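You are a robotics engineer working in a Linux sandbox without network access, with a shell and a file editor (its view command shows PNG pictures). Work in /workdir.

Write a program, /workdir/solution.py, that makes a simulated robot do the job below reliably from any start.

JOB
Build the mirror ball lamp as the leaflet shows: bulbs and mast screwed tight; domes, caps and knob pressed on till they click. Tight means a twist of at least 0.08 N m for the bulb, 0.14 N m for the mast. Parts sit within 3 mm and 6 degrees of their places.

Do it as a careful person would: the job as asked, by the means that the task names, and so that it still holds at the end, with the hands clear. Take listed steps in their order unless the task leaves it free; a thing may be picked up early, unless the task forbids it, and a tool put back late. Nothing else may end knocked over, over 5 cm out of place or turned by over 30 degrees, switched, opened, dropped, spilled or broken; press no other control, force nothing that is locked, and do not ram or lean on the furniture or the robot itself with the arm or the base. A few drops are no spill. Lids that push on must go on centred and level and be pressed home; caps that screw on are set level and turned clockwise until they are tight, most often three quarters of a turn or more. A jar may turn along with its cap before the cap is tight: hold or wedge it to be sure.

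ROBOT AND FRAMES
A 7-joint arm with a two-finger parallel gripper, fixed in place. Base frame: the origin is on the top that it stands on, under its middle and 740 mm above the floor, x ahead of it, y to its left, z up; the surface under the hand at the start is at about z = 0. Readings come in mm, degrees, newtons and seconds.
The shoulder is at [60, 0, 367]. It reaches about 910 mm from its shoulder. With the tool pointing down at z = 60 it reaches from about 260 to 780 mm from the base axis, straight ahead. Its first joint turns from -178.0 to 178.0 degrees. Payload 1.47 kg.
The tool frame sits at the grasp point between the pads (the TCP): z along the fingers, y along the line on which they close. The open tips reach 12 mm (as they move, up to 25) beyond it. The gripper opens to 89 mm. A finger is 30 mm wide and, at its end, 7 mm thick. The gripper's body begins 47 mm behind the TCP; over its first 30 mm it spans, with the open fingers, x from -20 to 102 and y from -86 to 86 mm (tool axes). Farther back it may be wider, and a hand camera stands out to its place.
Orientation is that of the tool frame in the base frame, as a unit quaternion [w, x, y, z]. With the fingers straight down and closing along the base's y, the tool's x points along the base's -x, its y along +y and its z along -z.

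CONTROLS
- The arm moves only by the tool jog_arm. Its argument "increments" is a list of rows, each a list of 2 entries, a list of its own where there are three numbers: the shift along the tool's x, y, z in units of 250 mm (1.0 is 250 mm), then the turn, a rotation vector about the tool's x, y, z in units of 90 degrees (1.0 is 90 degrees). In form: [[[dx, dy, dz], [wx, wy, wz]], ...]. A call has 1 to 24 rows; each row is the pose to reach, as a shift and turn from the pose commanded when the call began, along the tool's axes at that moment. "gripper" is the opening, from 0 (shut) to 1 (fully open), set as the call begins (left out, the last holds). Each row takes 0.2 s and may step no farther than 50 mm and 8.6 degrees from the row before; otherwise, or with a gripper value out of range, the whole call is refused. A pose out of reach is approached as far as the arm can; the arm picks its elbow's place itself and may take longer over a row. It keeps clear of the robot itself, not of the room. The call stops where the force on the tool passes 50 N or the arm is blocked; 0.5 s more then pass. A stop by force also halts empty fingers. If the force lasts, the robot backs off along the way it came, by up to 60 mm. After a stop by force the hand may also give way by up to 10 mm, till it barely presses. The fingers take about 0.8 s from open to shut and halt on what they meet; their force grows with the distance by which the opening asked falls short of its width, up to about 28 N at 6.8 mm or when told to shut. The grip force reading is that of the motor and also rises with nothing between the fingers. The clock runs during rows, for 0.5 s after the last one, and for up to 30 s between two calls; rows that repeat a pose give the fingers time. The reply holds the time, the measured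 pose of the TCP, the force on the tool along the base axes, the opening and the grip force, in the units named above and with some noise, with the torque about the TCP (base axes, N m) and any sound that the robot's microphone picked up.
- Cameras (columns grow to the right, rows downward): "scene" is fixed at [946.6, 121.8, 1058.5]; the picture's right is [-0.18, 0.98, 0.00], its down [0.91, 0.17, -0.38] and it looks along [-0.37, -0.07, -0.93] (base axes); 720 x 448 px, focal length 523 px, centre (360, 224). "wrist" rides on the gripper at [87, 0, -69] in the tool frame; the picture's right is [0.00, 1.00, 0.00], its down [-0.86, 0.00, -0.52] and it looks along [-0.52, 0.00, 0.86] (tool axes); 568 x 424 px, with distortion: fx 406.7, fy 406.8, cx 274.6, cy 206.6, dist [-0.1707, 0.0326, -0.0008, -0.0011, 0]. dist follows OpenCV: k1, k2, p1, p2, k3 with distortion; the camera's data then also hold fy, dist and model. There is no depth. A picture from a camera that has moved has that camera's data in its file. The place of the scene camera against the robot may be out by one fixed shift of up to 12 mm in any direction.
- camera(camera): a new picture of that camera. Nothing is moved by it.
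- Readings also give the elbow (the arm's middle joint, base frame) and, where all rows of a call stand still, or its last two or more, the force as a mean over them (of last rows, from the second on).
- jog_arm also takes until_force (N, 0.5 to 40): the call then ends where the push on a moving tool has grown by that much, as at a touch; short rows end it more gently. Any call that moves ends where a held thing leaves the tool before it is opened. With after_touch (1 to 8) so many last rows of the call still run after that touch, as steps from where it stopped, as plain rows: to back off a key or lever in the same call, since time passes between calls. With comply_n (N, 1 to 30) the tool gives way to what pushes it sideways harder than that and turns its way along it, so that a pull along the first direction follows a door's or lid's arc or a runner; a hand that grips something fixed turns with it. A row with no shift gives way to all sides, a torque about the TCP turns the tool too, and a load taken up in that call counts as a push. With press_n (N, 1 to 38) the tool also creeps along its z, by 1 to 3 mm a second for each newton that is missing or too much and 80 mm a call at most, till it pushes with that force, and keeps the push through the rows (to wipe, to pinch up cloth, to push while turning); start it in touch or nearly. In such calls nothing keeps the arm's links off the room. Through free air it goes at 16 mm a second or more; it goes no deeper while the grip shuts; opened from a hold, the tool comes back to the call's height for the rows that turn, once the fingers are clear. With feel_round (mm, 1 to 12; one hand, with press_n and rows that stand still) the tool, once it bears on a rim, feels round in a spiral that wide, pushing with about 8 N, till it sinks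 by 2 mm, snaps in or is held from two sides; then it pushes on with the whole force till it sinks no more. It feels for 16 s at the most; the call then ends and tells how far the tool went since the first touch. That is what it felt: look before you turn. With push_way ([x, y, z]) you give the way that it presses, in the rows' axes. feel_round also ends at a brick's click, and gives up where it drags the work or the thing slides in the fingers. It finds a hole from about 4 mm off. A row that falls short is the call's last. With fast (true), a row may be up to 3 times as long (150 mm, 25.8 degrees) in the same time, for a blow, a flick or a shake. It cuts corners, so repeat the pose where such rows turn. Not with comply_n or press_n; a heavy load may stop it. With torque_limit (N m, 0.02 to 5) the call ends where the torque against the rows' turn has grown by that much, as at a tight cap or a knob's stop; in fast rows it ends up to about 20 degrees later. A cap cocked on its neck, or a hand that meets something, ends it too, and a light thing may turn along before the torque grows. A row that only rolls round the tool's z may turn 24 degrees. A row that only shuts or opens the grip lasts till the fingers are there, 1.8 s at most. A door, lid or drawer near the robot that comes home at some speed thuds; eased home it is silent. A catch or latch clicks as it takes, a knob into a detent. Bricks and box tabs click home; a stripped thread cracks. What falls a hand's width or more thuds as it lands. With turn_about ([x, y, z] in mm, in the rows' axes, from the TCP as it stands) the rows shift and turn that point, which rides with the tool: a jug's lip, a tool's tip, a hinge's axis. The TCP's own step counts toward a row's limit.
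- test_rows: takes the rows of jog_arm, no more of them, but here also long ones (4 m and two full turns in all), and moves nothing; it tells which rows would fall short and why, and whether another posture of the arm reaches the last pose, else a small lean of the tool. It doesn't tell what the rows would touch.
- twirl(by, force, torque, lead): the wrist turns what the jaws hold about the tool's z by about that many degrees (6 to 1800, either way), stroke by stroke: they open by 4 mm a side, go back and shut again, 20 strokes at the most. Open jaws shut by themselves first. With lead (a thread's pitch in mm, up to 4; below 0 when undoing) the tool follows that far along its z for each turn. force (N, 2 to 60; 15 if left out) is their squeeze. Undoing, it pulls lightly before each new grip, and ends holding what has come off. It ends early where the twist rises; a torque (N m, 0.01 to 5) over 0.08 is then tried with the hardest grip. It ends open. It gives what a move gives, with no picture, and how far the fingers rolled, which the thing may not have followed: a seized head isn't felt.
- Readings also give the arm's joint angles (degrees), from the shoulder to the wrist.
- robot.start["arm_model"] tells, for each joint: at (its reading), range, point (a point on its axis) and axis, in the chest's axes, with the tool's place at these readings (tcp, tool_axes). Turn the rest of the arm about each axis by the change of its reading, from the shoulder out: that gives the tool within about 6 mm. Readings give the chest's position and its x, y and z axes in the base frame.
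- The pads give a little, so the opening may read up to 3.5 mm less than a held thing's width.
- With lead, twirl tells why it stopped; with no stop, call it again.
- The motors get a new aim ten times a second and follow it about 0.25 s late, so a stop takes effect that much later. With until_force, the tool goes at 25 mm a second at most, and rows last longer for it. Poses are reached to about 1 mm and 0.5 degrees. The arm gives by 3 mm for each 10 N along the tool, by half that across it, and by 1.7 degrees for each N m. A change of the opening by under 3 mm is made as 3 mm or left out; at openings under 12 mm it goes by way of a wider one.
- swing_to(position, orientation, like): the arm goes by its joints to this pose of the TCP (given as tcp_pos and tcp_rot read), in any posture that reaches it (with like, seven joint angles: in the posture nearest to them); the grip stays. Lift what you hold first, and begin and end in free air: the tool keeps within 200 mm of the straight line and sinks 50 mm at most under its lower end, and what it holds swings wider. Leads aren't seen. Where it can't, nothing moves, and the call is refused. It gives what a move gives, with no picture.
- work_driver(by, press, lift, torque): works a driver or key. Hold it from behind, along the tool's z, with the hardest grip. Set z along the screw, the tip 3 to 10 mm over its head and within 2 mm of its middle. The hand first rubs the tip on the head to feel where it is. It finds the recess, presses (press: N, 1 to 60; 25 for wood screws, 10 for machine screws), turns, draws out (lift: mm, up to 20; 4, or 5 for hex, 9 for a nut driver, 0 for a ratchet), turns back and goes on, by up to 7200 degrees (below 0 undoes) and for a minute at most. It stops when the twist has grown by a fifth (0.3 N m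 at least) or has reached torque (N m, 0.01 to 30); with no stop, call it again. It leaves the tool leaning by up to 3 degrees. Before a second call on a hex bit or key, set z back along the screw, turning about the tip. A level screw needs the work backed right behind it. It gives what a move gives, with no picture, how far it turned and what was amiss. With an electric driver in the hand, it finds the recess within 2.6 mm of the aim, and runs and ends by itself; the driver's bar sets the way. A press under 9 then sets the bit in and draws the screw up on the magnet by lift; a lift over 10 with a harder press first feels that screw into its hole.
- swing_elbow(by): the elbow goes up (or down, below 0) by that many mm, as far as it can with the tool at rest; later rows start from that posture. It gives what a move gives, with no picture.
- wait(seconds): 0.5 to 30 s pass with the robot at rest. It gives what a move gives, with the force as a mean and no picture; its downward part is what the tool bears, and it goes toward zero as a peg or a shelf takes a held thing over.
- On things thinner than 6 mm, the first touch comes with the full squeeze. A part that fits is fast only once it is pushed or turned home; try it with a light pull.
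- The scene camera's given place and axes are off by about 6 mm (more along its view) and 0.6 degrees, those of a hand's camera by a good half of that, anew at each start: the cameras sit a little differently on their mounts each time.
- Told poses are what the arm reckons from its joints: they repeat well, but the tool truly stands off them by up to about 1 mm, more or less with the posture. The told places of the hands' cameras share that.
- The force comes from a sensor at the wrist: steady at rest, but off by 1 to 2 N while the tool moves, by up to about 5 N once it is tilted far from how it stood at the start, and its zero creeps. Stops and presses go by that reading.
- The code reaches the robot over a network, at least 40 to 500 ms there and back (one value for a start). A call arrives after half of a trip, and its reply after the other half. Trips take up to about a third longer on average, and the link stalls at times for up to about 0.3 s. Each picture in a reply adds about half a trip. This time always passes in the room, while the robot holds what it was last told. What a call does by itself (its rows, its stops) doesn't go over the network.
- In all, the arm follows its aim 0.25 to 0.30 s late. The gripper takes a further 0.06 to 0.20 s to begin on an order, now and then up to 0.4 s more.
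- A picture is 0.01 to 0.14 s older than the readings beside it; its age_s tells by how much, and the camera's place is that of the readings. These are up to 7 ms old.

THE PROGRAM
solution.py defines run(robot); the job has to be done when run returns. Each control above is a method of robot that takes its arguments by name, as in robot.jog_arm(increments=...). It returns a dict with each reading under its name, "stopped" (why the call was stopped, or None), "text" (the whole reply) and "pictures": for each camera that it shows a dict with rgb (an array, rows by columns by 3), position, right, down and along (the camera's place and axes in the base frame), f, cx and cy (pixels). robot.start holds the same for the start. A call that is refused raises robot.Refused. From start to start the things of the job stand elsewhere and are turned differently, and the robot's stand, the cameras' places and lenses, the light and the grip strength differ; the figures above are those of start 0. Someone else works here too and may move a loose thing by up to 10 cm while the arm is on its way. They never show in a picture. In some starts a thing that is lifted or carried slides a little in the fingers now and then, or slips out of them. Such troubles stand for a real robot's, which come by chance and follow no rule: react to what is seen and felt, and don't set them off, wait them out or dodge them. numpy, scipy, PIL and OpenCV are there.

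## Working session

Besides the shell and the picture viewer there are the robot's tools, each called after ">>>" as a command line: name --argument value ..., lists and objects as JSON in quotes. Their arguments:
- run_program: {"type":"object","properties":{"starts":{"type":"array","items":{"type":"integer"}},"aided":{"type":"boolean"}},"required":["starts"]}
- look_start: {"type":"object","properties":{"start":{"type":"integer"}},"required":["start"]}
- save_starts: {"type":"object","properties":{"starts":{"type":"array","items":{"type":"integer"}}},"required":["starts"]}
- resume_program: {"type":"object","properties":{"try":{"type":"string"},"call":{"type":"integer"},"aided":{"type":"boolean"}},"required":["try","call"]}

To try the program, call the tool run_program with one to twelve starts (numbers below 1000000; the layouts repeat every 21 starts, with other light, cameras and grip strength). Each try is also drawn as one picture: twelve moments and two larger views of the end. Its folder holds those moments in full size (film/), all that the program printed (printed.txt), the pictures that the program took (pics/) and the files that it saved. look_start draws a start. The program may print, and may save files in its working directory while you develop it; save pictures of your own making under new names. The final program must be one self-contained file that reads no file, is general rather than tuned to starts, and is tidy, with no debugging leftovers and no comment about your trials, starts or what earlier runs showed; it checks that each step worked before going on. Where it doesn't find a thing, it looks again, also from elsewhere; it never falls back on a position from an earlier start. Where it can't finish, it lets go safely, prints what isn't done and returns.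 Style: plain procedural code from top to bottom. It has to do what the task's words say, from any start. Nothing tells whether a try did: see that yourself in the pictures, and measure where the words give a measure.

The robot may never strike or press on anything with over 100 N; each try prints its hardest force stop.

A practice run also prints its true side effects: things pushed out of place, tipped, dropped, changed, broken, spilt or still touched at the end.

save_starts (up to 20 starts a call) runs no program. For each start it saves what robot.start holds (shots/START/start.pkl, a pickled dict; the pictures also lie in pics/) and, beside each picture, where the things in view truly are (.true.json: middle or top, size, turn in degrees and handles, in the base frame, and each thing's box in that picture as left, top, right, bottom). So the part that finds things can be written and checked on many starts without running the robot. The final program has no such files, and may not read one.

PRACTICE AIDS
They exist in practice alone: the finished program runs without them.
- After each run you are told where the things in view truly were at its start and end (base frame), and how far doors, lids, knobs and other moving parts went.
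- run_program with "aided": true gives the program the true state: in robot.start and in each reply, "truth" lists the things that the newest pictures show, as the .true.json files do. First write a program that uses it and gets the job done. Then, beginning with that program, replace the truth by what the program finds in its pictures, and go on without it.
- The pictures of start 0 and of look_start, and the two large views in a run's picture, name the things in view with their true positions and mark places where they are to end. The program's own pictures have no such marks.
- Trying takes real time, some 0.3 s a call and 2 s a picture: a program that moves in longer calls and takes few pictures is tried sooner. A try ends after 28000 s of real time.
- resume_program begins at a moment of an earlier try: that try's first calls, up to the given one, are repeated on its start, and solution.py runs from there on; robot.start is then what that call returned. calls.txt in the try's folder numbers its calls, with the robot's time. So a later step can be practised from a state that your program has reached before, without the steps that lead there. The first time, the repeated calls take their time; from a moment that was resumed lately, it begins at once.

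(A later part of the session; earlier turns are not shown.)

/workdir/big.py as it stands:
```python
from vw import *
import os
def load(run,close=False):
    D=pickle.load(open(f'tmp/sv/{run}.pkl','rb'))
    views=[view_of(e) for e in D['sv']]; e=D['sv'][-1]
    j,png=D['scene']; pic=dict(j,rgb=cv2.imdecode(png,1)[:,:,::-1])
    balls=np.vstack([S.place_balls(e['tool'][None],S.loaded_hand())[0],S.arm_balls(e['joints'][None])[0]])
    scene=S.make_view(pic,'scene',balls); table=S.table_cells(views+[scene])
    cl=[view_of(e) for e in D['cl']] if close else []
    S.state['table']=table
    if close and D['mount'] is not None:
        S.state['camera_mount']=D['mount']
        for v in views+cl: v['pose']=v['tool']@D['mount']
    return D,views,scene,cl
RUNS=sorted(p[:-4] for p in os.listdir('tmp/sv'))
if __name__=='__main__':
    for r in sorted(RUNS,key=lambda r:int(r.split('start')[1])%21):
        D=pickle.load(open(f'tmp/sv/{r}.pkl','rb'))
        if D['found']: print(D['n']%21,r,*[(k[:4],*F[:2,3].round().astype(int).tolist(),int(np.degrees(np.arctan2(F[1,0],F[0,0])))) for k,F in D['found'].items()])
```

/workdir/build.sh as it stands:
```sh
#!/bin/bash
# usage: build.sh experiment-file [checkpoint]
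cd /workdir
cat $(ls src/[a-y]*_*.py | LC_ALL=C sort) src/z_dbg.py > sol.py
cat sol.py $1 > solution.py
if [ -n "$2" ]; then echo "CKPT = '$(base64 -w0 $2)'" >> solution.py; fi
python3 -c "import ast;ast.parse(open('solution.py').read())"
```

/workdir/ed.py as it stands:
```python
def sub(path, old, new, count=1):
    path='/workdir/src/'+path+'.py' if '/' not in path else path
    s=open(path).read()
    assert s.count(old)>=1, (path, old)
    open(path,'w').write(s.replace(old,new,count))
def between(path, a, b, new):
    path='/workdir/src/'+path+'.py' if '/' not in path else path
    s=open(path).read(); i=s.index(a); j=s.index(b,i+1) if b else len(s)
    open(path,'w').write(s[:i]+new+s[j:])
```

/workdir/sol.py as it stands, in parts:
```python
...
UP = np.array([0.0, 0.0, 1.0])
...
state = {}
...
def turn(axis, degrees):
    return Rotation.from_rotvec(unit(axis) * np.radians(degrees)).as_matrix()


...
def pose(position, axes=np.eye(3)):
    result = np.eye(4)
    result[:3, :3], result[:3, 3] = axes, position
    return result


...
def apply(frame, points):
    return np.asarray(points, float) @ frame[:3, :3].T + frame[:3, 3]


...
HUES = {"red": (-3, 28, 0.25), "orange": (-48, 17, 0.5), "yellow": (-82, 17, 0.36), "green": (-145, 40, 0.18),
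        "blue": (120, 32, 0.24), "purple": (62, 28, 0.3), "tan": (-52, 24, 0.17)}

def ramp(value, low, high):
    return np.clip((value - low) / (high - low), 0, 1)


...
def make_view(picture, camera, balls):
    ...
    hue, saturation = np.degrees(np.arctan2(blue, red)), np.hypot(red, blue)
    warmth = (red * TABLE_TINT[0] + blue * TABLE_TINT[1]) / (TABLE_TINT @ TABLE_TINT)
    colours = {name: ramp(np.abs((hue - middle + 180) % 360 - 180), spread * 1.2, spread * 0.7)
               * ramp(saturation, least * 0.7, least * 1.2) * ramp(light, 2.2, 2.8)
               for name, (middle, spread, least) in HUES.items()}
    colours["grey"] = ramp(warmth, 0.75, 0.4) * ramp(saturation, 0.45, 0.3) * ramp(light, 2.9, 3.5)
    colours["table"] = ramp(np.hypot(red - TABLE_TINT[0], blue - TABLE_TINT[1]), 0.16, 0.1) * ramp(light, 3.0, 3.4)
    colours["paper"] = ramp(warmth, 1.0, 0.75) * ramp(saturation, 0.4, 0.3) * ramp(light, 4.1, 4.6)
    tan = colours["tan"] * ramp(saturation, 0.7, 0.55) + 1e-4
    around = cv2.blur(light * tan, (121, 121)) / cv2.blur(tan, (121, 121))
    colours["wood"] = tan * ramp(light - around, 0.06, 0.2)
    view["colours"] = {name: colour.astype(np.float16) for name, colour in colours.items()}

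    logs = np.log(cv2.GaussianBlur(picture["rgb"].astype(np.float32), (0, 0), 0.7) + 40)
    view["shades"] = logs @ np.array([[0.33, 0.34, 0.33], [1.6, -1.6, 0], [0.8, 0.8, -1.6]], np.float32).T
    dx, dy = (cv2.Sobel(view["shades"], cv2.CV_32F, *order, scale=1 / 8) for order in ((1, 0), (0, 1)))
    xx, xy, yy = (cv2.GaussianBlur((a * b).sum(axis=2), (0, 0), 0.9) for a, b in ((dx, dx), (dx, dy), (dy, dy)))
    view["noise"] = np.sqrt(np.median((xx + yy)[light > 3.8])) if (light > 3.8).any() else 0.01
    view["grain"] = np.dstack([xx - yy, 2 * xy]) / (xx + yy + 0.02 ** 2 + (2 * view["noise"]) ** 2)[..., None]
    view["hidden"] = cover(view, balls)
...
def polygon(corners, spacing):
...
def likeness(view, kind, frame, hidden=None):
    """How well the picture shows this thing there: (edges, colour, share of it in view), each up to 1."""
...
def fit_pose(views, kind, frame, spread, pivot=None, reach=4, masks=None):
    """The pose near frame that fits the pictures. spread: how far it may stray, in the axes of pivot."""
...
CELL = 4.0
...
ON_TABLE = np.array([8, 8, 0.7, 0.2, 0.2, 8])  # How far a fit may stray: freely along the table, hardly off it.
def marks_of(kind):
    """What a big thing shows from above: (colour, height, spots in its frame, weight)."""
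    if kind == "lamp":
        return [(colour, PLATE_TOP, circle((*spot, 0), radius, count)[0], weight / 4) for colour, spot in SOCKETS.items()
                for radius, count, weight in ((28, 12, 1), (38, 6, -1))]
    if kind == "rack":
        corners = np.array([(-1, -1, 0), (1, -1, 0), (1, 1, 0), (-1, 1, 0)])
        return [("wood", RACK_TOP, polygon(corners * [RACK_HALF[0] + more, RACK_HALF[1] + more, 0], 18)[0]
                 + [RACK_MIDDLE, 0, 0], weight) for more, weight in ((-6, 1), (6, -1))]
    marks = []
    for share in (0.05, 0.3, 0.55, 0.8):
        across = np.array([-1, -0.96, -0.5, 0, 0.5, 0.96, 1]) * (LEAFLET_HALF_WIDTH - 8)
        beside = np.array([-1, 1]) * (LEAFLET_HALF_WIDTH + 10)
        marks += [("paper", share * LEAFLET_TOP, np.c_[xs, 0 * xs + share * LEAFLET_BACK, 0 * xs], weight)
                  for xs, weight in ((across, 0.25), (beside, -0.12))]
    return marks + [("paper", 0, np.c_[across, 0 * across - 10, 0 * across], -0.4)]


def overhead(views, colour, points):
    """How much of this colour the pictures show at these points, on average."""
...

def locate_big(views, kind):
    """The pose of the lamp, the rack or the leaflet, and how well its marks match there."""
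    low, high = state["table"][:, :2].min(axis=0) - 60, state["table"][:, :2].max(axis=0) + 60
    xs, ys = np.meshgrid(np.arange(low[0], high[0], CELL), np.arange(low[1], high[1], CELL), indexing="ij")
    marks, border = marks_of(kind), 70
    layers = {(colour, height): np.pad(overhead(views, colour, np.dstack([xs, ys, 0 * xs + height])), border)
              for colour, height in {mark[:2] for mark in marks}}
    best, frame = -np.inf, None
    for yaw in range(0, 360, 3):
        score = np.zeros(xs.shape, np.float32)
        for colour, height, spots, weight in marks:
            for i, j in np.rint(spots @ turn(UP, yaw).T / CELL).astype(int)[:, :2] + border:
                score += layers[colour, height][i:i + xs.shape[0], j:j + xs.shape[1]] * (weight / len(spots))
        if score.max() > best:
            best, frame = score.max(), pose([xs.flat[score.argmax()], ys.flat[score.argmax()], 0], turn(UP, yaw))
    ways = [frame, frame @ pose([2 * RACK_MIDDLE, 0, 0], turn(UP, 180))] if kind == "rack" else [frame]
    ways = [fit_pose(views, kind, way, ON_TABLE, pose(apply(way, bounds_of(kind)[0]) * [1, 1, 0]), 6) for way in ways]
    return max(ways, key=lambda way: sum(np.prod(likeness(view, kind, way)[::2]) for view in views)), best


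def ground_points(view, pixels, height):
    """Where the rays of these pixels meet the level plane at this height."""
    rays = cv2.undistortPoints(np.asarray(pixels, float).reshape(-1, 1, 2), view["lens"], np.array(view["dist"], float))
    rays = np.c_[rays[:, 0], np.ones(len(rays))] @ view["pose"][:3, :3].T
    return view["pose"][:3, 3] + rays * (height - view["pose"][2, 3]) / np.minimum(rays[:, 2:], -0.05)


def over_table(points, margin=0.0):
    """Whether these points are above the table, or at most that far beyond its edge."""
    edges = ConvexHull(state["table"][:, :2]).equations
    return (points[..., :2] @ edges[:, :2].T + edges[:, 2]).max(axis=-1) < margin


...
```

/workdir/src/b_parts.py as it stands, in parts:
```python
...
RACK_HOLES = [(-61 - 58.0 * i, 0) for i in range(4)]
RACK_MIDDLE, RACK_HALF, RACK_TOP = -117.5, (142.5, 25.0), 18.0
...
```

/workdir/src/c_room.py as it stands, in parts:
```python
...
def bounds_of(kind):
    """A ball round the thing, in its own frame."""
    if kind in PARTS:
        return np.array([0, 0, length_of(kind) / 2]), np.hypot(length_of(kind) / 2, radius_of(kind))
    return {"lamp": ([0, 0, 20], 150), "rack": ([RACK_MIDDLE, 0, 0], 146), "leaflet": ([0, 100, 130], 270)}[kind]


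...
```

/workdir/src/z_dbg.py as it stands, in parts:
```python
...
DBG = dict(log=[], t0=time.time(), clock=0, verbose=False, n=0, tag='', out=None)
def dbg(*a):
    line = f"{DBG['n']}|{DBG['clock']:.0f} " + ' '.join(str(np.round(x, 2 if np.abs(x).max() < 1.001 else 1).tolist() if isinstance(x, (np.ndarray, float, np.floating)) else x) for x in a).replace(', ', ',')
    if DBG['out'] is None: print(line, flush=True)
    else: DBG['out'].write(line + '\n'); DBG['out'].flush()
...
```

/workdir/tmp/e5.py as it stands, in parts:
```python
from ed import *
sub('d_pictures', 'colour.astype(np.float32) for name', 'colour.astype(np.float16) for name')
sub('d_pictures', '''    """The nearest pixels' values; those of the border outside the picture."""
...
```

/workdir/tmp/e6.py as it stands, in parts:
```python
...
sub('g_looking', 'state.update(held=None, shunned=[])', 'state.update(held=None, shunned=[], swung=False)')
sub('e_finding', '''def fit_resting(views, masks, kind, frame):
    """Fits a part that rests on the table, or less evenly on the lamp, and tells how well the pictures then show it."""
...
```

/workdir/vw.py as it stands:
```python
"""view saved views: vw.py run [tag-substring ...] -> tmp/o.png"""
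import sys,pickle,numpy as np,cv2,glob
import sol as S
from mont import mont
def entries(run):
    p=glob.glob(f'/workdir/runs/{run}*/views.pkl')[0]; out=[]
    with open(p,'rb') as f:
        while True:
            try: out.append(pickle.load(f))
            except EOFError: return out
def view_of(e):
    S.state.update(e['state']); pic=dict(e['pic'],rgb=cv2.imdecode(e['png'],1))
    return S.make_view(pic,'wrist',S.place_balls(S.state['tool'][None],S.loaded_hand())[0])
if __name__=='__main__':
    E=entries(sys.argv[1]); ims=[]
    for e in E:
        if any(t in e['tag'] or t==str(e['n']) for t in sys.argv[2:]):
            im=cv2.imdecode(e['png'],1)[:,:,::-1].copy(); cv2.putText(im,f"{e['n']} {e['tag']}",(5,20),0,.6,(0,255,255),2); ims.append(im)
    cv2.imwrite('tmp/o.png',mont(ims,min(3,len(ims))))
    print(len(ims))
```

View /workdir/tmp/o.png

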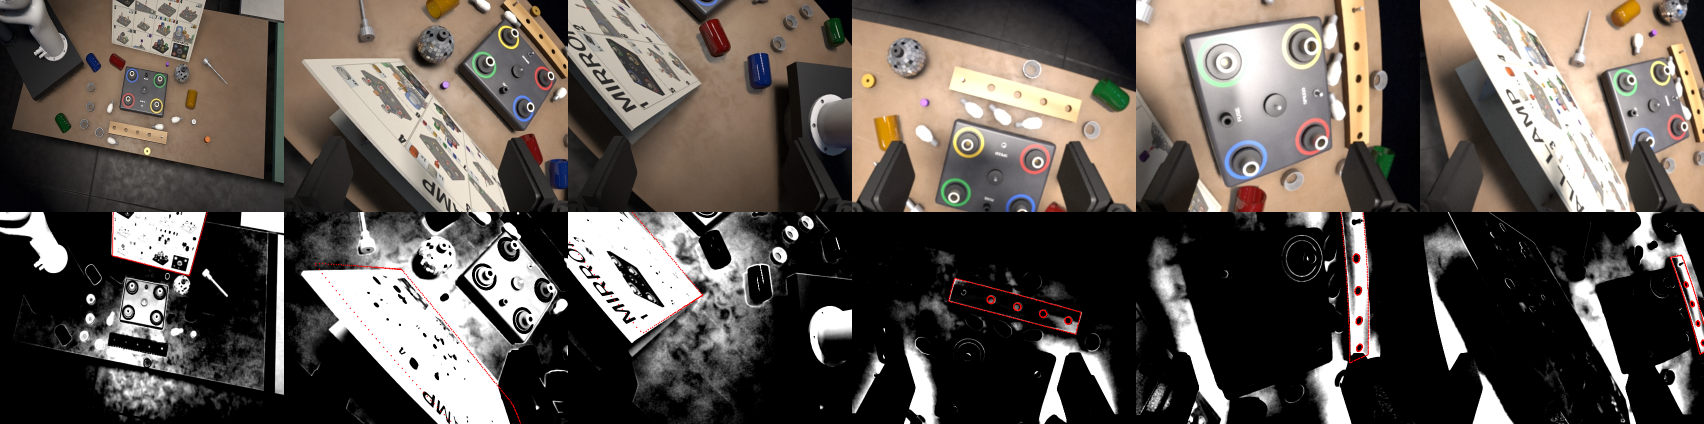

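```bash
cd /workdir; cat > tmp/e7.py <<'EOF'
from ed import *
sub('d_pictures', '''    tan = colours["tan"] * ramp(saturation, 0.7, 0.55) + 1e-4
    around = cv2.blur(light * tan, (121, 121)) / cv2.blur(tan, (121, 121))
    colours["wood"] = tan * ramp(light - around, 0.06, 0.2)
''', '''    tan = np.maximum(colours.pop("tan"), colours.pop("pale") * ramp(light, 5.1, 5.3)) * ramp(saturation, 0.7, 0.55) + 1e-4
    around = cv2.blur(light * tan, (121, 121)) / cv2.blur(tan, (121, 121))
    colours["wood"] = tan * ramp(light - around, 0.04, 0.18)
    colours["hole"] = ramp(cv2.morphologyEx(light, cv2.MORPH_BLACKHAT, np.ones((27, 27))), 0.08, 0.3)
''')
sub('d_pictures', '"tan": (-52, 24, 0.17)}', '"tan": (-52, 24, 0.17), "pale": (-75, 36, 0.1)}')
between('e_finding', '        return [("wood", RACK_TOP', '    marks = []', '''        rims = [("wood", RACK_TOP, polygon(corners * [RACK_HALF[0] + more, RACK_HALF[1] + more, 0], 18)[0]
                 + [RACK_MIDDLE, 0, 0], weight) for more, weight in ((-6, 1), (6, -1))]
        holes = np.c_[RACK_HOLES, np.zeros(4)]
        return rims + [("hole", RACK_TOP, holes, 0.6), ("hole", RACK_TOP, holes + [29, 0, 0], -0.6)]
''')
sub('e_finding', '''    return marks + [("paper", 0, np.c_[across, 0 * across - 10, 0 * across], -0.4)]''', '''    before = np.c_[across, 0 * across - 10, 0 * across]
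    return marks + [("paper", 0, before, -0.4), ("table", 0, before, 0.2)]''')
between('e_finding', 'def locate_big', 'def ground_points', '''def likely_places(views, kind):
    """A few poses on the table at which the marks of a big thing match best."""
    low, high = state["table"][:, :2].min(axis=0) - 60, state["table"][:, :2].max(axis=0) + 60
    xs, ys = np.meshgrid(np.arange(low[0], high[0], CELL), np.arange(low[1], high[1], CELL), indexing="ij")
    marks, border, middle = marks_of(kind), 70, np.multiply(bounds_of(kind)[0], [1, 1, 0])
    layers = {(colour, height): np.pad(overhead(views, colour, np.dstack([xs, ys, 0 * xs + height])), border)
              for colour, height in {mark[:2] for mark in marks}}
    scores, yaws = np.full(xs.shape, -np.inf), np.zeros(xs.shape)
    for yaw in range(0, 360, 3):
        score = np.zeros(xs.shape, np.float32)
        for colour, height, spots, weight in marks:
            for i, j in np.rint((spots - middle) @ turn(UP, yaw).T / CELL).astype(int)[:, :2] + border:
                score += layers[colour, height][i:i + xs.shape[0], j:j + xs.shape[1]] * (weight / len(spots))
        yaws[score > scores] = yaw
        scores = np.maximum(scores, score)
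    scores[~over_table(np.dstack([xs, ys]))] = -np.inf
    frames = []
    for _ in range(5):
        best = scores.argmax()
        dbg('marks', kind, scores.max(), xs.flat[best], ys.flat[best]) if DBG.get('marks') else None  # DBG
        frames.append(pose([xs.flat[best], ys.flat[best], 0], turn(UP, yaws.flat[best])) @ pose(-middle))
        scores[np.hypot(xs - xs.flat[best], ys - ys.flat[best]) < 45] = -np.inf
    return frames


def fit_big(views, kind, frame):
    """Fits the lamp, the rack or the leaflet to the pictures, and tells how much of its edges they then show."""
    pivot = pose(apply(frame, bounds_of(kind)[0]) * [1, 1, 0])
    frame = fit_pose(views, kind, frame, ON_TABLE, pivot, 7)
    edges, _, shares = np.array([likeness(view, kind, frame) for view in views]).T
    return frame, (edges @ shares + (edges * shares).max()) / (shares.sum() + 1.3)


def locate_big(views, kind):
    """The pose of the lamp, the rack or the leaflet, and how much of its edges the pictures show there."""
    frames = likely_places(views, kind)
    if kind == "rack":
        frames += [frame @ pose([2 * RACK_MIDDLE, 0, 0], turn(UP, 180)) for frame in frames]
    fits = [fit_big(views, kind, frame) for frame in frames[:1 if kind == "lamp" else None]]
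    DBG['fits'] = fits  # DBG
    best = max(fits, key=lambda fit: fit[1])
    if kind == "leaflet":  # Its print holds many edges that a fit may settle on.
        fits = [fit_big(views, kind, best[0] @ pose([x, y, 0])) for x in (-10, 0, 10) for y in (-18, -9, 0, 9, 18)]
    return max(fits, key=lambda fit: fit[1])


''')
EOF
PYTHONPATH=. python3 tmp/e7.py; ./build.sh empty.py; cat > t_big2.py <<'EOF'
from big import *
import time
part=int(sys.argv[1]); rows=[]
for r in sorted(RUNS,key=lambda r:int(r.split('start')[1])%21)[part*21:part*21+21]:
    t0=time.time(); D,V,sc,cl=load(r); F,s=S.locate_big(V+[sc],'leaflet'); fits=S.DBG['fits']
    alt=max([f[1] for f in fits if np.linalg.norm((f[0]-F)[:3,3])>70]+[0]); rank=int(np.argmax([f[1] for f in fits]))
    L,ls=S.locate_big(V,'lamp'); le=np.linalg.norm((L-D['found']['lamp'])[:2,3])
    D,V,sc,cl=load(r,True); F2,s2=S.fit_big(V+cl,'leaflet',F)
    R,rs=S.locate_big(V+cl,'rack'); fits=S.DBG['fits']; ralt=max([f[1] for f in fits if np.linalg.norm((f[0]-R)[:3,3])>20]+[0]); rr=int(np.argmax([f[1] for f in fits]))%5
    p=lambda F:f"{F[0,3]:.0f},{F[1,3]:.0f},{np.degrees(np.arctan2(F[1,0],F[0,0])):.0f}"
    print(f"{D['n']%21}:{D['n']} leaf {p(F)} {s:.2f}/{alt:.2f} #{rank} > {p(F2)} {s2:.2f} | rack {p(R)} {rs:.2f}/{ralt:.2f} #{rr} | lamp {le:.0f} {ls:.2f}",flush=True)
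EOF
(python3 t_big2.py 0 > tmp/r1.txt 2>&1 &) ; python3 t_big2.py 1 > tmp/r2.txt 2>&1; sleep 15; cat tmp/r1.txt tmp/r2.txt
```

```text
0:0 leaf 341,310,44 0.50/0.29 #0 > 342,305,44 0.68 | rack 678,97,45 0.80/0.69 #0 | lamp 4 0.55
Traceback (most recent call last):
  File "/workdir/t_big2.py", line 7, in <module>
    L,ls=S.locate_big(V,'lamp'); le=np.linalg.norm((L-D['found']['lamp'])[:2,3])
                                                    ~^~~~~~~~~~~~~~~~~~~
TypeError: unsupported operand type(s) for -: 'float' and 'NoneType'
9:72 leaf 362,314,51 0.43/0.26 #0 > 357,308,51 0.69 | rack 676,121,49 0.78/0.68 #0 | lamp 6 0.57
9:93 leaf 352,307,52 0.47/0.29 #0 > 357,307,51 0.74 | rack 676,121,49 0.84/0.71 #0 | lamp 4 0.69
10:10 leaf 449,-247,-48 0.43/0.15 #0 > 444,-247,-48 0.44 | rack 275,-594,-45 0.85/0.73 #0 | lamp 5 0.73
10:73 leaf 450,-258,-49 0.46/0.17 #0 > 453,-258,-48 0.69 | rack 276,-595,-45 0.74/0.65 #0 | lamp 5 0.55
10:94 leaf 449,-253,-48 0.50/0.08 #0 > 451,-253,-49 0.28 | rack 282,-594,-43 0.44/0.38 #0 | lamp 8 0.62
11:74 leaf 432,-241,128 0.41/0.27 #0 > 426,-242,128 0.67 | rack 573,170,135 0.83/0.73 #0 | lamp 6 0.62
12:12 leaf 323,252,52 0.51/0.34 #0 > 319,253,52 0.74 | rack 630,99,45 0.84/0.72 #0 | lamp 5 0.72
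12:75 leaf 317,254,52 0.59/0.32 #0 > 318,253,52 0.73 | rack 629,99,45 0.82/0.70 #0 | lamp 2 0.80
13:13 leaf 323,292,59 0.51/0.31 #0 > 328,291,59 0.33 | rack 630,99,45 0.84/0.71 #0 | lamp 4 0.69
13:34 leaf 336,292,60 0.45/0.29 #0 > 335,286,60 0.70 | rack 629,100,45 0.84/0.75 #0 | lamp 1 0.52
13:76 leaf 335,286,60 0.51/0.16 #0 > 336,285,59 0.65 | rack 629,99,45 0.70/0.59 #0 | lamp 3 0.45
14:14 leaf 257,334,36 0.41/0.20 #0 > 262,332,37 0.29 | rack 671,139,46 0.82/0.70 #0 | lamp 6 0.63
14:77 leaf 269,322,37 0.52/0.28 #0 > 268,319,37 0.72 | rack 670,138,46 0.80/0.68 #0 | lamp 4 0.69
15:15 leaf 325,293,53 0.54/0.15 #0 > 325,290,53 0.74 | rack 668,189,47 0.85/0.72 #0 | lamp 2 0.72
16:16 leaf 291,393,39 0.52/0.27 #0 > 292,389,39 0.70 | rack 673,203,42 0.82/0.70 #0 | lamp 3 0.65
17:17 leaf 263,304,34 0.33/0.26 #1 > 264,300,34 0.10 | rack 586,73,45 0.87/0.73 #0 | lamp 5 0.57
17:38 leaf 249,339,35 0.48/0.28 #0 > 244,339,34 0.61 | rack 586,73,45 0.85/0.71 #0 | lamp 6 0.55
18:18 leaf 330,339,49 0.44/0.25 #0 > 329,341,48 0.68 | rack 700,171,45 0.82/0.73 #0 | lamp 1 0.51
19:19 leaf 290,367,48 0.45/0.26 #0 > 289,365,48 0.72 | rack 630,169,45 0.84/0.73 #0 | lamp 1 0.53
20:20 leaf 400,44,-2 0.53/0.11 #0 > 398,45,-2 0.67 | rack 614,-324,-0 0.87/0.75 #0 | lamp 1 0.50
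```

```bash
cd /workdir && ls && wc -l src/*.py && cat build.sh
```

```text
bak
big.py
big_data.py
build.sh
ed.py
empty.py
exp.py
exp0.py
fake.py
lib0.py
meas.py
meas2.py
mont.py
off.py
ov.py
pics
rep.py
runs
shots
smoke.py
sol.py
solution.py
src
start0
t_arm.py
t_big.py
t_big2.py
t_det.py
t_dome.py
t_ends.py
t_hand.py
t_map.py
t_map2.py
t_maps.py
t_mem.py
t_moves.py
t_outline.py
t_plan.py
t_post.py
t_pre.py
t_rake.py
t_rake2.py
t_rect.py
t_refit.py
t_rel.py
t_self.py
t_shape.py
t_sv.py
tmp
vw.py
    88 src/a_head.py
   101 src/b_parts.py
   122 src/c_arm.py
   107 src/c_room.py
   357 src/d_pictures.py
   208 src/e_finding.py
   173 src/f_motion.py
   247 src/g_looking.py
   208 src/h_planning.py
   210 src/i_handling.py
   128 src/ib_raking.py
   265 src/j_building.py
    62 src/z_dbg.py
  2276 total
#!/bin/bash
# usage: build.sh experiment-file [checkpoint]
cd /workdir
cat $(ls src/[a-y]*_*.py | LC_ALL=C sort) src/z_dbg.py > sol.py
cat sol.py $1 > solution.py
if [ -n "$2" ]; then echo "CKPT = '$(base64 -w0 $2)'" >> solution.py; fi
python3 -c "import ast;ast.parse(open('solution.py').read())"
```

```bash
cd /workdir && cat src/g_looking.py
```

```text
# ---------------------------------------------------------------- looking

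SEARCH_ORDER = ["blue dome", "green dome", "yellow dome", "red dome", "ball", "fuse cap", "collar", "top cap", "mast",
                "bulb", "reflector", "knob", "fuse"]


def take_view(robot):
    """A picture of the hand's camera, with the hand and what it holds masked."""
    picture = robot.camera(camera="wrist")["pictures"]["wrist"]
    dbg_picture(picture)  # DBG
    return make_view(picture, "wrist", place_balls(state["tool"][None], loaded_hand())[0])


def sight_line():
    """The frame in the tool's axes whose z is the camera's line of sight, or the freest one past a held part."""
    if not state["held"]:
        return state["camera_mount"]
    probe = dict(state["empty_view"], pose=state["camera_mount"])
    room = cv2.distanceTransform(np.pad(~cover(probe, loaded_hand()), 1).astype(np.uint8), cv2.DIST_L2, 3)
    row, column = np.unravel_index(room.argmax(), room.shape)
    return state["camera_mount"] @ pose([0, 0, 0], swing_onto(UP, np.linalg.solve(probe["lens"], [column, row, 1])))


def viewpoints(points, distance, leans, yaw_step=30):
    """Tool poses from which the hand's camera looks at the points, and the lean of each."""
    cameras, slants = [], []
    for point in points:
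        for lean in leans:
            for way in range(0, 360, 60) if lean else [0]:
                along = turn(heading(way), lean) @ -UP
                for yaw in range(0, 360, yaw_step):
                    cameras.append(pose(point - along * distance, axes_from(along, heading(yaw))))
                    slants.append(lean)
    return np.array(cameras) @ inverse(sight_line()), np.array(slants)


def free_postures(tools, gap=25):
    """Joint angles for these tool poses, and their cost: infinite if out of reach or too near something."""
    joints, reached = postures(tools)
    costs = np.full(len(tools), np.inf)
    usable = np.flatnonzero(reached)
    usable = usable[posture_clearance(joints[usable]) > gap]
    costs[usable] = posture_cost(joints[usable]) + np.abs(joints[usable] - state["joints"]).max(axis=1) / 120
    return joints, costs


def arrive(robot, joints):
    """Tries to take the arm to a posture for which there are others, and tells whether it got there."""
    held = state["held"]
    try:
        travel(robot, joints)
    except Trouble as trouble:
        if held and not state["held"]:
            raise
        print(trouble)
        return False
    return True


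def table_cells(views):
    """Spots on the table, 20 mm apart: all that lie within the outline of what the pictures show of it."""
    xs, ys = np.meshgrid(np.arange(-500, 1000, 20.0), np.arange(-1000, 1000, 20.0))
    cells = np.column_stack([xs.ravel(), ys.ravel(), 0 * xs.ravel()])
    brown = np.zeros(len(cells), bool)
    for view in views:
        pixels = project(view, cells)
        brown |= shown(view, pixels) & (sample(view["colours"]["table"], pixels) > 0.7)
    brown = cv2.morphologyEx(brown.reshape(xs.shape).astype(np.uint8), cv2.MORPH_OPEN, np.ones((2, 2)), anchor=(0, 0))
    labels = cv2.connectedComponents(cv2.dilate(brown, np.ones((5, 5))))[1] * brown
    largest = labels == 1 + np.bincount(labels.ravel())[1:].argmax()
    outline = cv2.convexHull(cv2.findNonZero(largest.astype(np.uint8)))
    return cells[cv2.fillConvexPoly(np.zeros_like(brown), outline, 1).ravel() > 0]


def survey(robot, cells, distance=445):
    """Takes pictures from high up until the table within reach has been seen. Yields each as it comes."""
    reach = np.hypot(cells[:, 0], cells[:, 1])
    unseen = cells[(reach < 930) & (stand_clearance(np.c_[cells + UP * 80, 0 * reach][:, None]) > 0)]
    tools, slants = viewpoints(unseen[::17], distance, (0, 16), 60)
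    joints, costs = free_postures(tools)
    usable = np.isfinite(costs)
    tools, joints, slants = tools[usable], joints[usable], slants[usable]
    probe = dict(state["empty_view"])
    sights = []
    for tool in tools:
        probe["pose"] = tool @ state["camera_mount"]
        sights.append(shown(probe, project(probe, unseen)))
    sights, wanted = np.array(sights), np.ones(len(unseen), bool)
    while True:
        gains = (sights & wanted).sum(axis=1)
        moves = np.abs(joints - state["joints"]).max(axis=1)
        best = (gains * (1 - slants / 200) / (1 + 0.1 * posture_cost(joints) + moves / 600)).argmax()
        if gains[best] < 8:
            return
        if arrive(robot, joints[best]):
            wanted &= ~sights[best]
            yield take_view(robot)
        sights[best] = False


def look_at(robot, point, distance, leans=(0, 20), unlike=()):
    """A picture of this point from an easy posture; if it can be, from another side than the given pictures."""
    for farther in (1, 1.25, 1.6):
        tools, slants = viewpoints([point], distance * farther, leans)
        joints, costs = free_postures(tools)
        costs += slants / 40
        for view in unlike:
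            turns = np.linalg.norm(turn_vector(view["tool"][:3, :3].T @ tools[:, :3, :3]), axis=1)
            costs += 6 * np.exp(-(turns / 60) ** 2)
        if np.isfinite(costs.min()) and arrive(robot, joints[costs.argmin()]):
            return take_view(robot)
    raise Trouble("no place to look from")


def set_lamp(frame):
    """Notes where the lamp stands, and with it the parts that are on it."""
    state["lamp"]["pose"] = frame
    for thing in state["things"]:
        if thing["seat"] is not None:
            thing["pose"] = frame @ thing["seat"]


def seated(kind, spot):
    """The part of this kind that is on the lamp at this spot, if any."""
    return next((thing for thing in state["things"] if thing["kind"] == kind and thing["seat"] is not None
                 and np.allclose(thing["seat"][:2, 3], spot)), None)


def place_fuse():
    """A fuse that is still in the rack stands in its hole."""
    for thing in state["things"]:
        if thing["racked"]:
            thing["pose"] = shifted(state["rack"]["pose"], UP * 5)


def assign(views, kinds, wanted, fallen, floor=0.0):
    """Gives the parts of these kinds whose place is not known the places at which the pictures show such parts."""
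    for kind in sorted(kinds, key=SEARCH_ORDER.index):
        lost = [thing for thing in state["things"] if thing["kind"] == kind and thing["pose"] is None]
        if lost:
            found = detect(views, kind, obstacles(), wanted, fallen, floor)
            dbg('assign', kind, [round(float(s), 2) for _, s in found[:len(lost) + 1]])  # DBG
            for thing, (frame, score) in zip(sorted(lost, key=lambda thing: thing["near"] is None), found):
                if score > (0.5 if PARTS[kind]["colour"] == "grey" else 0.33) - 0.04 * thing["doubts"]:
                    thing.update(pose=frame, match=min(score, 0.75), ends_known=not on_its_side(kind, frame))


def explore(robot):
    """Finds the lamp, the rack, the leaflet and the parts, and calibrates the hand's camera on the way."""
    jog(robot, shifted(state["tool"], UP * max(0, 380 - state["tool"][2, 3])))
    scene = make_view(robot.start["pictures"]["scene"], "scene", np.zeros((0, 4)))
    views = list(survey(robot, table_cells([scene])))
    picture = robot.camera(camera="scene")["pictures"]["scene"]
    robot_balls = np.vstack([place_balls(state["tool"][None], loaded_hand())[0], arm_balls(state["joints"][None])[0]])
    scene = make_view(picture, "scene", robot_balls)
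    state["table"] = table_cells(views + [scene])
    state["leaflet"]["pose"] = locate_big(views + [scene], "leaflet")[0]
    lamp = locate_big(views, "lamp")[0]
    set_lamp(lamp)
    close = []
    for leans in ((0,), (0, 25), (25,), (25,)):
        close.append(look_at(robot, apply(lamp, UP * PLATE_TOP), 280, leans, close))
    views += close
    set_lamp(calibrate(views, lamp))
    state["rack"]["pose"] = locate_big(views, "rack")[0]
    place_fuse()
    assign(views, SEARCH_ORDER[:-1], lambda spots: over_table(spots, 25), False)


def find_part(robot, thing):
    """Looks for a part whose place is not known: round where it was, then on the lamp, then all over the table."""
    views, kinds = [], [thing["kind"]]
    if thing["near"] is not None:
        near = thing["near"] * [1, 1, 0]
        for leans in ((0, 20), (20,)):
            views.append(look_at(robot, near, 400, leans, views))
        assign(views, kinds, lambda spots: np.linalg.norm(spots - near, axis=1) < 260, True)
    if thing["pose"] is None:
        close = find_lamp(robot)
        for _ in range(2):
            close.append(look_at(robot, apply(state["lamp"]["pose"], UP * PLATE_TOP), 300, (20,), close))
        assign(close, kinds, over_plate, True, PLATE_TOP)
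        views += close
    if thing["pose"] is None:
        views += survey(robot, state["table"], 445 - 30 * thing["doubts"])
        assign(views, kinds, lambda spots: over_table(spots, 25), True)
    if thing["pose"] is None:
        thing.update(near=None, doubts=min(thing["doubts"] + 1, 3))
        raise Trouble(f"the {thing['kind']} is not to be seen")


def refit_lamp(view, guess=None):
    """Fits the lamp anew to this picture. Tells whether it is seen about where it was; None if too little shows."""
    before = state["lamp"]["pose"]
    set_lamp(before if guess is None else guess)
    hidden = view["hidden"] | silhouettes(view, [thing for thing in obstacles() if thing["kind"] in PARTS])
    fitted, fits = state["lamp"]["pose"], []
    for reach in (3, 10, 10):
        fitted = fit_pose([view], "lamp", fitted, [3, 3, 1, 0.15, 0.15, 1], pose(apply(fitted, UP * PLATE_TOP)), reach, [hidden])
        fits.append((*likeness(view, "lamp", fitted, hidden)[::2], fitted))
        if fits[-1][0] > 0.8:
            break
    edges, share, fitted = max(fits, key=lambda fit: fit[0])
    dbg('lamp', (fitted - before)[:3, 3], 'edges', edges, 'share', share, len(fits))  # DBG
    seen = None if share < 0.04 else bool(edges > 0.6)
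    set_lamp(fitted if seen else before)
    return seen


def find_lamp(robot):
    """Looks at the lamp, and for it if it is gone, till a fresh picture bears its place out. Gives the pictures."""
    views, guess = [], state["lamp"]["pose"]
    for _ in range(5):
        views.append(look_at(robot, apply(guess, UP * PLATE_TOP), 380, (0, 20), views))
        if refit_lamp(views[-1], guess):
            return views
        guess = locate_big(views, "lamp")[0]
    raise Trouble("the lamp is not to be seen")


def find_rack(robot):
    """Looks for the rack round where it was."""
    views, middle = [], bounds_of("rack")[0]
    for distance in (450, 340):
        views.append(look_at(robot, apply(state["rack"]["pose"], middle), distance, (0, 20), views))
        state["rack"]["pose"] = locate_big(views, "rack")[0]
    place_fuse()


def begin(robot):
    start = robot.start
    learn_arm(start["arm_model"], np.array(start["chest position"]))
    state.update(held=None, shunned=[], swung=False)
    note(start)
    kinds = ["lamp", "rack", "leaflet"] + [kind for kind, part in PARTS.items() for _ in range(part["count"])]
    things = [dict(kind=kind, pose=None, near=None, seat=None, match=0.7, doubts=0, ends_known=True,
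                   racked=kind == "fuse")
              for kind in kinds]
    state.update(things=things, lamp=things[0], rack=things[1], leaflet=things[2],
                 cast={camera: colour_cast([picture]) for camera, picture in start["pictures"].items()},
                 told_mount=inverse(state["tool"]) @ told_camera(start["pictures"]["wrist"]))
    state["camera_mount"] = state["told_mount"]
    view = make_view(start["pictures"]["wrist"], "wrist", place_balls(state["tool"][None], loaded_hand())[0])
    view["hidden"] = cv2.dilate(np.pad(view["hidden"][1:-1, 1:-1], 1, constant_values=1).astype(np.uint8), np.ones((61, 61))) > 0
    state["empty_view"] = {name: view[name] for name in ("lens", "dist", "hidden")}
```

```bash
cd /workdir && cat src/e_finding.py
```

```text
# ---------------------------------------------------------------- finding things in pictures

CELL = 4.0
STAND = dict(kind="stand", pose=np.eye(4))
ON_TABLE = np.array([8, 8, 0.7, 0.2, 0.2, 8])  # How far a fit may stray: freely along the table, hardly off it.


def marks_of(kind):
    """What a big thing shows from above: (colour, height, spots in its frame, weight)."""
    if kind == "lamp":
        return [(colour, PLATE_TOP, circle((*spot, 0), radius, count)[0], weight / 4) for colour, spot in SOCKETS.items()
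                for radius, count, weight in ((28, 12, 1), (38, 6, -1))]
    if kind == "rack":
        corners = np.array([(-1, -1, 0), (1, -1, 0), (1, 1, 0), (-1, 1, 0)])
        rims = [("wood", RACK_TOP, polygon(corners * [RACK_HALF[0] + more, RACK_HALF[1] + more, 0], 18)[0]
                 + [RACK_MIDDLE, 0, 0], weight) for more, weight in ((-6, 1), (6, -1))]
        holes = np.c_[RACK_HOLES, np.zeros(4)]
        return rims + [("hole", RACK_TOP, holes, 0.6), ("hole", RACK_TOP, holes + [29, 0, 0], -0.6)]
    marks = []
    for share in (0.05, 0.3, 0.55, 0.8):
        across = np.array([-1, -0.96, -0.5, 0, 0.5, 0.96, 1]) * (LEAFLET_HALF_WIDTH - 8)
        beside = np.array([-1, 1]) * (LEAFLET_HALF_WIDTH + 10)
        marks += [("paper", share * LEAFLET_TOP, np.c_[xs, 0 * xs + share * LEAFLET_BACK, 0 * xs], weight)
                  for xs, weight in ((across, 0.25), (beside, -0.12))]
    before = np.c_[across, 0 * across - 10, 0 * across]
    return marks + [("paper", 0, before, -0.4), ("table", 0, before, 0.2)]


def overhead(views, colour, points):
    """How much of this colour the pictures show at these points, on average."""
    total, count = np.zeros(points.shape[:-1], np.float32), np.zeros(points.shape[:-1], np.float32)
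    for view in views:
        pixels = project(view, points)
        seen = shown(view, pixels)
        total += seen * sample(view["colours"][colour], pixels)
        count += seen
    return total / np.maximum(count, 1)


def likely_places(views, kind):
    """A few poses on the table at which the marks of a big thing match best."""
    low, high = state["table"][:, :2].min(axis=0) - 60, state["table"][:, :2].max(axis=0) + 60
    xs, ys = np.meshgrid(np.arange(low[0], high[0], CELL), np.arange(low[1], high[1], CELL), indexing="ij")
    marks, border, middle = marks_of(kind), 70, np.multiply(bounds_of(kind)[0], [1, 1, 0])
    layers = {(colour, height): np.pad(overhead(views, colour, np.dstack([xs, ys, 0 * xs + height])), border)
              for colour, height in {mark[:2] for mark in marks}}
    scores, yaws = np.full(xs.shape, -np.inf), np.zeros(xs.shape)
    for yaw in range(0, 360, 3):
        score = np.zeros(xs.shape, np.float32)
        for colour, height, spots, weight in marks:
            for i, j in np.rint((spots - middle) @ turn(UP, yaw).T / CELL).astype(int)[:, :2] + border:
                score += layers[colour, height][i:i + xs.shape[0], j:j + xs.shape[1]] * (weight / len(spots))
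        yaws[score > scores] = yaw
        scores = np.maximum(scores, score)
    scores[~over_table(np.dstack([xs, ys]))] = -np.inf
    frames = []
    for _ in range(5):
        best = scores.argmax()
        dbg('marks', kind, scores.max(), xs.flat[best], ys.flat[best]) if DBG.get('marks') else None  # DBG
        frames.append(pose([xs.flat[best], ys.flat[best], 0], turn(UP, yaws.flat[best])) @ pose(-middle))
        scores[np.hypot(xs - xs.flat[best], ys - ys.flat[best]) < 45] = -np.inf
    return frames


def fit_big(views, kind, frame):
    """Fits the lamp, the rack or the leaflet to the pictures, and tells how much of its edges they then show."""
    pivot = pose(apply(frame, bounds_of(kind)[0]) * [1, 1, 0])
    frame = fit_pose(views, kind, frame, ON_TABLE, pivot, 7)
    edges, _, shares = np.array([likeness(view, kind, frame) for view in views]).T
    return frame, (edges @ shares + (edges * shares).max()) / (shares.sum() + 1.3)


def locate_big(views, kind):
    """The pose of the lamp, the rack or the leaflet, and how much of its edges the pictures show there."""
    frames = likely_places(views, kind)
    if kind == "rack":
        frames += [frame @ pose([2 * RACK_MIDDLE, 0, 0], turn(UP, 180)) for frame in frames]
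    fits = [fit_big(views, kind, frame) for frame in frames[:1 if kind == "lamp" else None]]
    DBG['fits'] = fits  # DBG
    best = max(fits, key=lambda fit: fit[1])
    if kind == "leaflet":  # Its print holds many edges that a fit may settle on.
        fits = [fit_big(views, kind, best[0] @ pose([x, y, 0])) for x in (-10, 0, 10) for y in (-18, -9, 0, 9, 18)]
    return max(fits, key=lambda fit: fit[1])


def ground_points(view, pixels, height):
    """Where the rays of these pixels meet the level plane at this height."""
    rays = cv2.undistortPoints(np.asarray(pixels, float).reshape(-1, 1, 2), view["lens"], np.array(view["dist"], float))
    rays = np.c_[rays[:, 0], np.ones(len(rays))] @ view["pose"][:3, :3].T
    return view["pose"][:3, 3] + rays * (height - view["pose"][2, 3]) / np.minimum(rays[:, 2:], -0.05)


def over_table(points, margin=0.0):
    """Whether these points are above the table, or at most that far beyond its edge."""
    edges = ConvexHull(state["table"][:, :2]).equations
    return (points[..., :2] @ edges[:, :2].T + edges[:, 2]).max(axis=-1) < margin


def over_plate(points):
    """Whether these points are above the plate of the lamp's base."""
    return (np.abs(apply(inverse(state["lamp"]["pose"]), points)[..., :2]) < PLATE_HALF).all(axis=-1)


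def scan(view, kind, rise, floor, hidden, wanted):
    """Rough poses at which the picture seems to show the part resting at this rise and height, best first.

    wanted(points) tells which places count.
    """
    height = floor + middle_of(kind, resting_pose(kind, (0, 0), rise, 0))[2]
    size = pixel_size(view, ground_points(view, view["lens"][:2, 2], height)[0])
    colour = colour_map(view, kind).astype(np.float32)
    hollow = max(PARTS[kind].get("bore", (0,))[0], 2) / size
    gate = cv2.morphologyEx(((colour > 0.5) & ~hidden).astype(np.uint8), cv2.MORPH_OPEN, np.ones((3, 3)))
    gate = (cv2.dilate(gate, np.ones((2 * int(hollow) + 1,) * 2)) > 0) & ~hidden
    stride = max(2, round(min(radius_of(kind) / 6, 3) / size))
    pixels = np.argwhere(gate[::stride, ::stride])[:, ::-1] * stride
    if not len(pixels):
        return []
    spots = ground_points(view, pixels, height)
    pixels, spots = pixels[wanted(spots)], spots[wanted(spots)]
    layers = [*np.moveaxis(cv2.GaussianBlur(view["grain"], (0, 0), 0.6 * stride), 2, 0), cv2.blur(colour, (3, 3)), 1]
    border = 250
    across, slanting, colour, visible = (np.pad(layer * ~hidden, border).astype(np.float32).ravel() for layer in layers)
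    place = np.array([1, hidden.shape[1] + 2 * border])  # From a pixel to its place in these flat layers.
    yaws = [0] if abs(rise) == 90 else np.linspace(0, 360, int(max(length_of(kind), 44) * 0.55), endpoint=False)
    frames = [shifted(resting_pose(kind, (0, 0), rise, yaw), UP * floor) for yaw in yaws]
    scores, best_yaws = np.full(len(pixels), -np.inf), np.zeros(len(pixels))
    tiles = pixels // 96 @ [1, 100]
    for tile in np.unique(tiles):
        inside = np.flatnonzero(tiles == tile)
        spot, starts = spots[inside].mean(axis=0), (pixels[inside, None] + border) @ place
        middle = project(view, spot)
        for yaw, frame in zip(yaws, frames):
            spacing = (length_of(kind) + 2 * radius_of(kind)) / 22
            points, tangents, inner = edges_of(kind, shifted(frame, spot * [1, 1, 0]), view, spacing)
            edges, normals = edge_pixels(view, points, tangents)
            edges, inner = (starts + np.rint(part - middle).astype(int).clip(-border, border) @ place
                            for part in (edges, project(view, inner[::2])))
            along = across[edges] @ doubled(normals)[:, 0] + slanting[edges] @ doubled(normals)[:, 1]
            score = (1.5 * along / (visible[edges].sum(axis=1) + 0.2 * len(points))
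                     + 0.6 * colour[inner].sum(axis=1) / (visible[inner].sum(axis=1) + 0.1 * len(points)))
            better = score > scores[inside]
            scores[inside[better]], best_yaws[inside[better]] = score[better], yaw
    found = []
    while len(scores) and scores.max() > 0.6 and len(found) < 3 + PARTS[kind]["count"]:
        best = scores.argmax()
        found.append((scores[best], shifted(resting_pose(kind, spots[best], rise, best_yaws[best]), UP * floor)))
        scores[np.linalg.norm(spots - spots[best], axis=1) < max(radius_of(kind), length_of(kind) / 3)] = 0
    return found


def share_in_view(view, hidden, kind, frame):
    return shown(view, project(view, edges_of(kind, frame, view, 1.5)[0]), hidden).mean()


def on_its_side(kind, frame):
    """Whether the part lies so that it looks nearly the same end for end."""
    return abs(frame[2, 2]) < 0.03 and kind != "bulb"


def fit_resting(views, masks, kind, frame, either_way=True):
    """Fits a part that rests on the table, or less evenly on the lamp, and tells how well the pictures then show it."""
    middle, upright = middle_of(kind, frame), abs(frame[2, 2]) > 0.95
    pivot = pose(middle, np.eye(3) if upright else axes_from(UP, frame[:3, 2]))
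    spread = [6, 6, 0.2, 0.3, 0.3, 0.01] if upright else [6, 6, 0.2, 0.01, 3 if kind == "bulb" else 0.3, 10]
    if over_plate(middle):
        spread = np.maximum(spread, [0, 0, 3, 6 * upright, 6, 0])
    else:
        resting = resting_pose(kind, middle, 90 - angle_between(frame[:3, 2], UP), 0)
        frame = shifted(frame, UP * (resting - frame)[2, 3])
    size = min(pixel_size(view, pivot[:3, 3]) for view in views)
    ways = [frame]
    if either_way and on_its_side(kind, frame):
        ways += [frame @ pose([0, 0, length_of(kind) * share], turn([1, 0, 0], 180)) for share in (0.92, 1, 1.08)]
    ways = [fit_pose(views, kind, way, spread, pivot, np.clip(4 / size, 3, 9), masks) for way in ways]
    return max([(way, match(views, masks, kind, way)) for way in ways], key=lambda fit: fit[1])


def match(views, masks, kind, frame):
    """One number for how well the pictures show the part there; the best two pictures count."""
    marks = np.array([likeness(view, kind, frame, mask) for view, mask in zip(views, masks)])
    scores = np.sort(marks[:, 0] * (0.4 + 0.6 * ramp(marks[:, 1], 0.2, 0.8)) * ramp(marks[:, 2], 0.2, 0.8))[::-1]
    return scores[0] if (marks[:, 2] > 0.7).sum() < 2 else 0.7 * scores[0] + 0.3 * scores[1]


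def detect(views, kind, known, wanted, fallen, floor):
    """The poses at which the pictures show parts of this kind apart from the known things, with their match."""
    hiding = [thing for thing in known + [STAND] if not floor or thing is not state["lamp"]]
    masks = [view["hidden"] | silhouettes(view, hiding, 2) for view in views]
    rough = [guess for view, mask in zip(views, masks) for rise in resting_rises(kind, fallen)
             for guess in scan(view, kind, rise, floor, mask, wanted)]
    fitted, tried = [], []
    for _, frame in sorted(rough, key=lambda guess: -guess[0]):
        if len(tried) < 3 + 3 * PARTS[kind]["count"] and not any(
                np.linalg.norm(middle_of(kind, frame) - middle_of(kind, other)) < 6
                and angle_between(frame[:3, 2], other[:3, 2]) < 20 for other in tried):
            tried.append(frame)
            seeing = sorted(zip(views, masks), key=lambda pair: -share_in_view(*pair, kind, frame))[:3]
            seeing = [pair for pair in seeing if share_in_view(*pair, kind, frame) > 0.3]
            fitted += [fit_resting(*zip(*seeing), kind, frame)] if seeing else []
    found = []
    for frame, score in sorted(fitted, key=lambda fit: -fit[1]):
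        core = place_balls(frame[None], part_balls(kind) * [1, 1, 1, 0.5])
        if clearance(core, known + [dict(kind=kind, pose=other) for other, _ in found], table=False)[0] > 0:
            found.append((frame, score))
    return found
```

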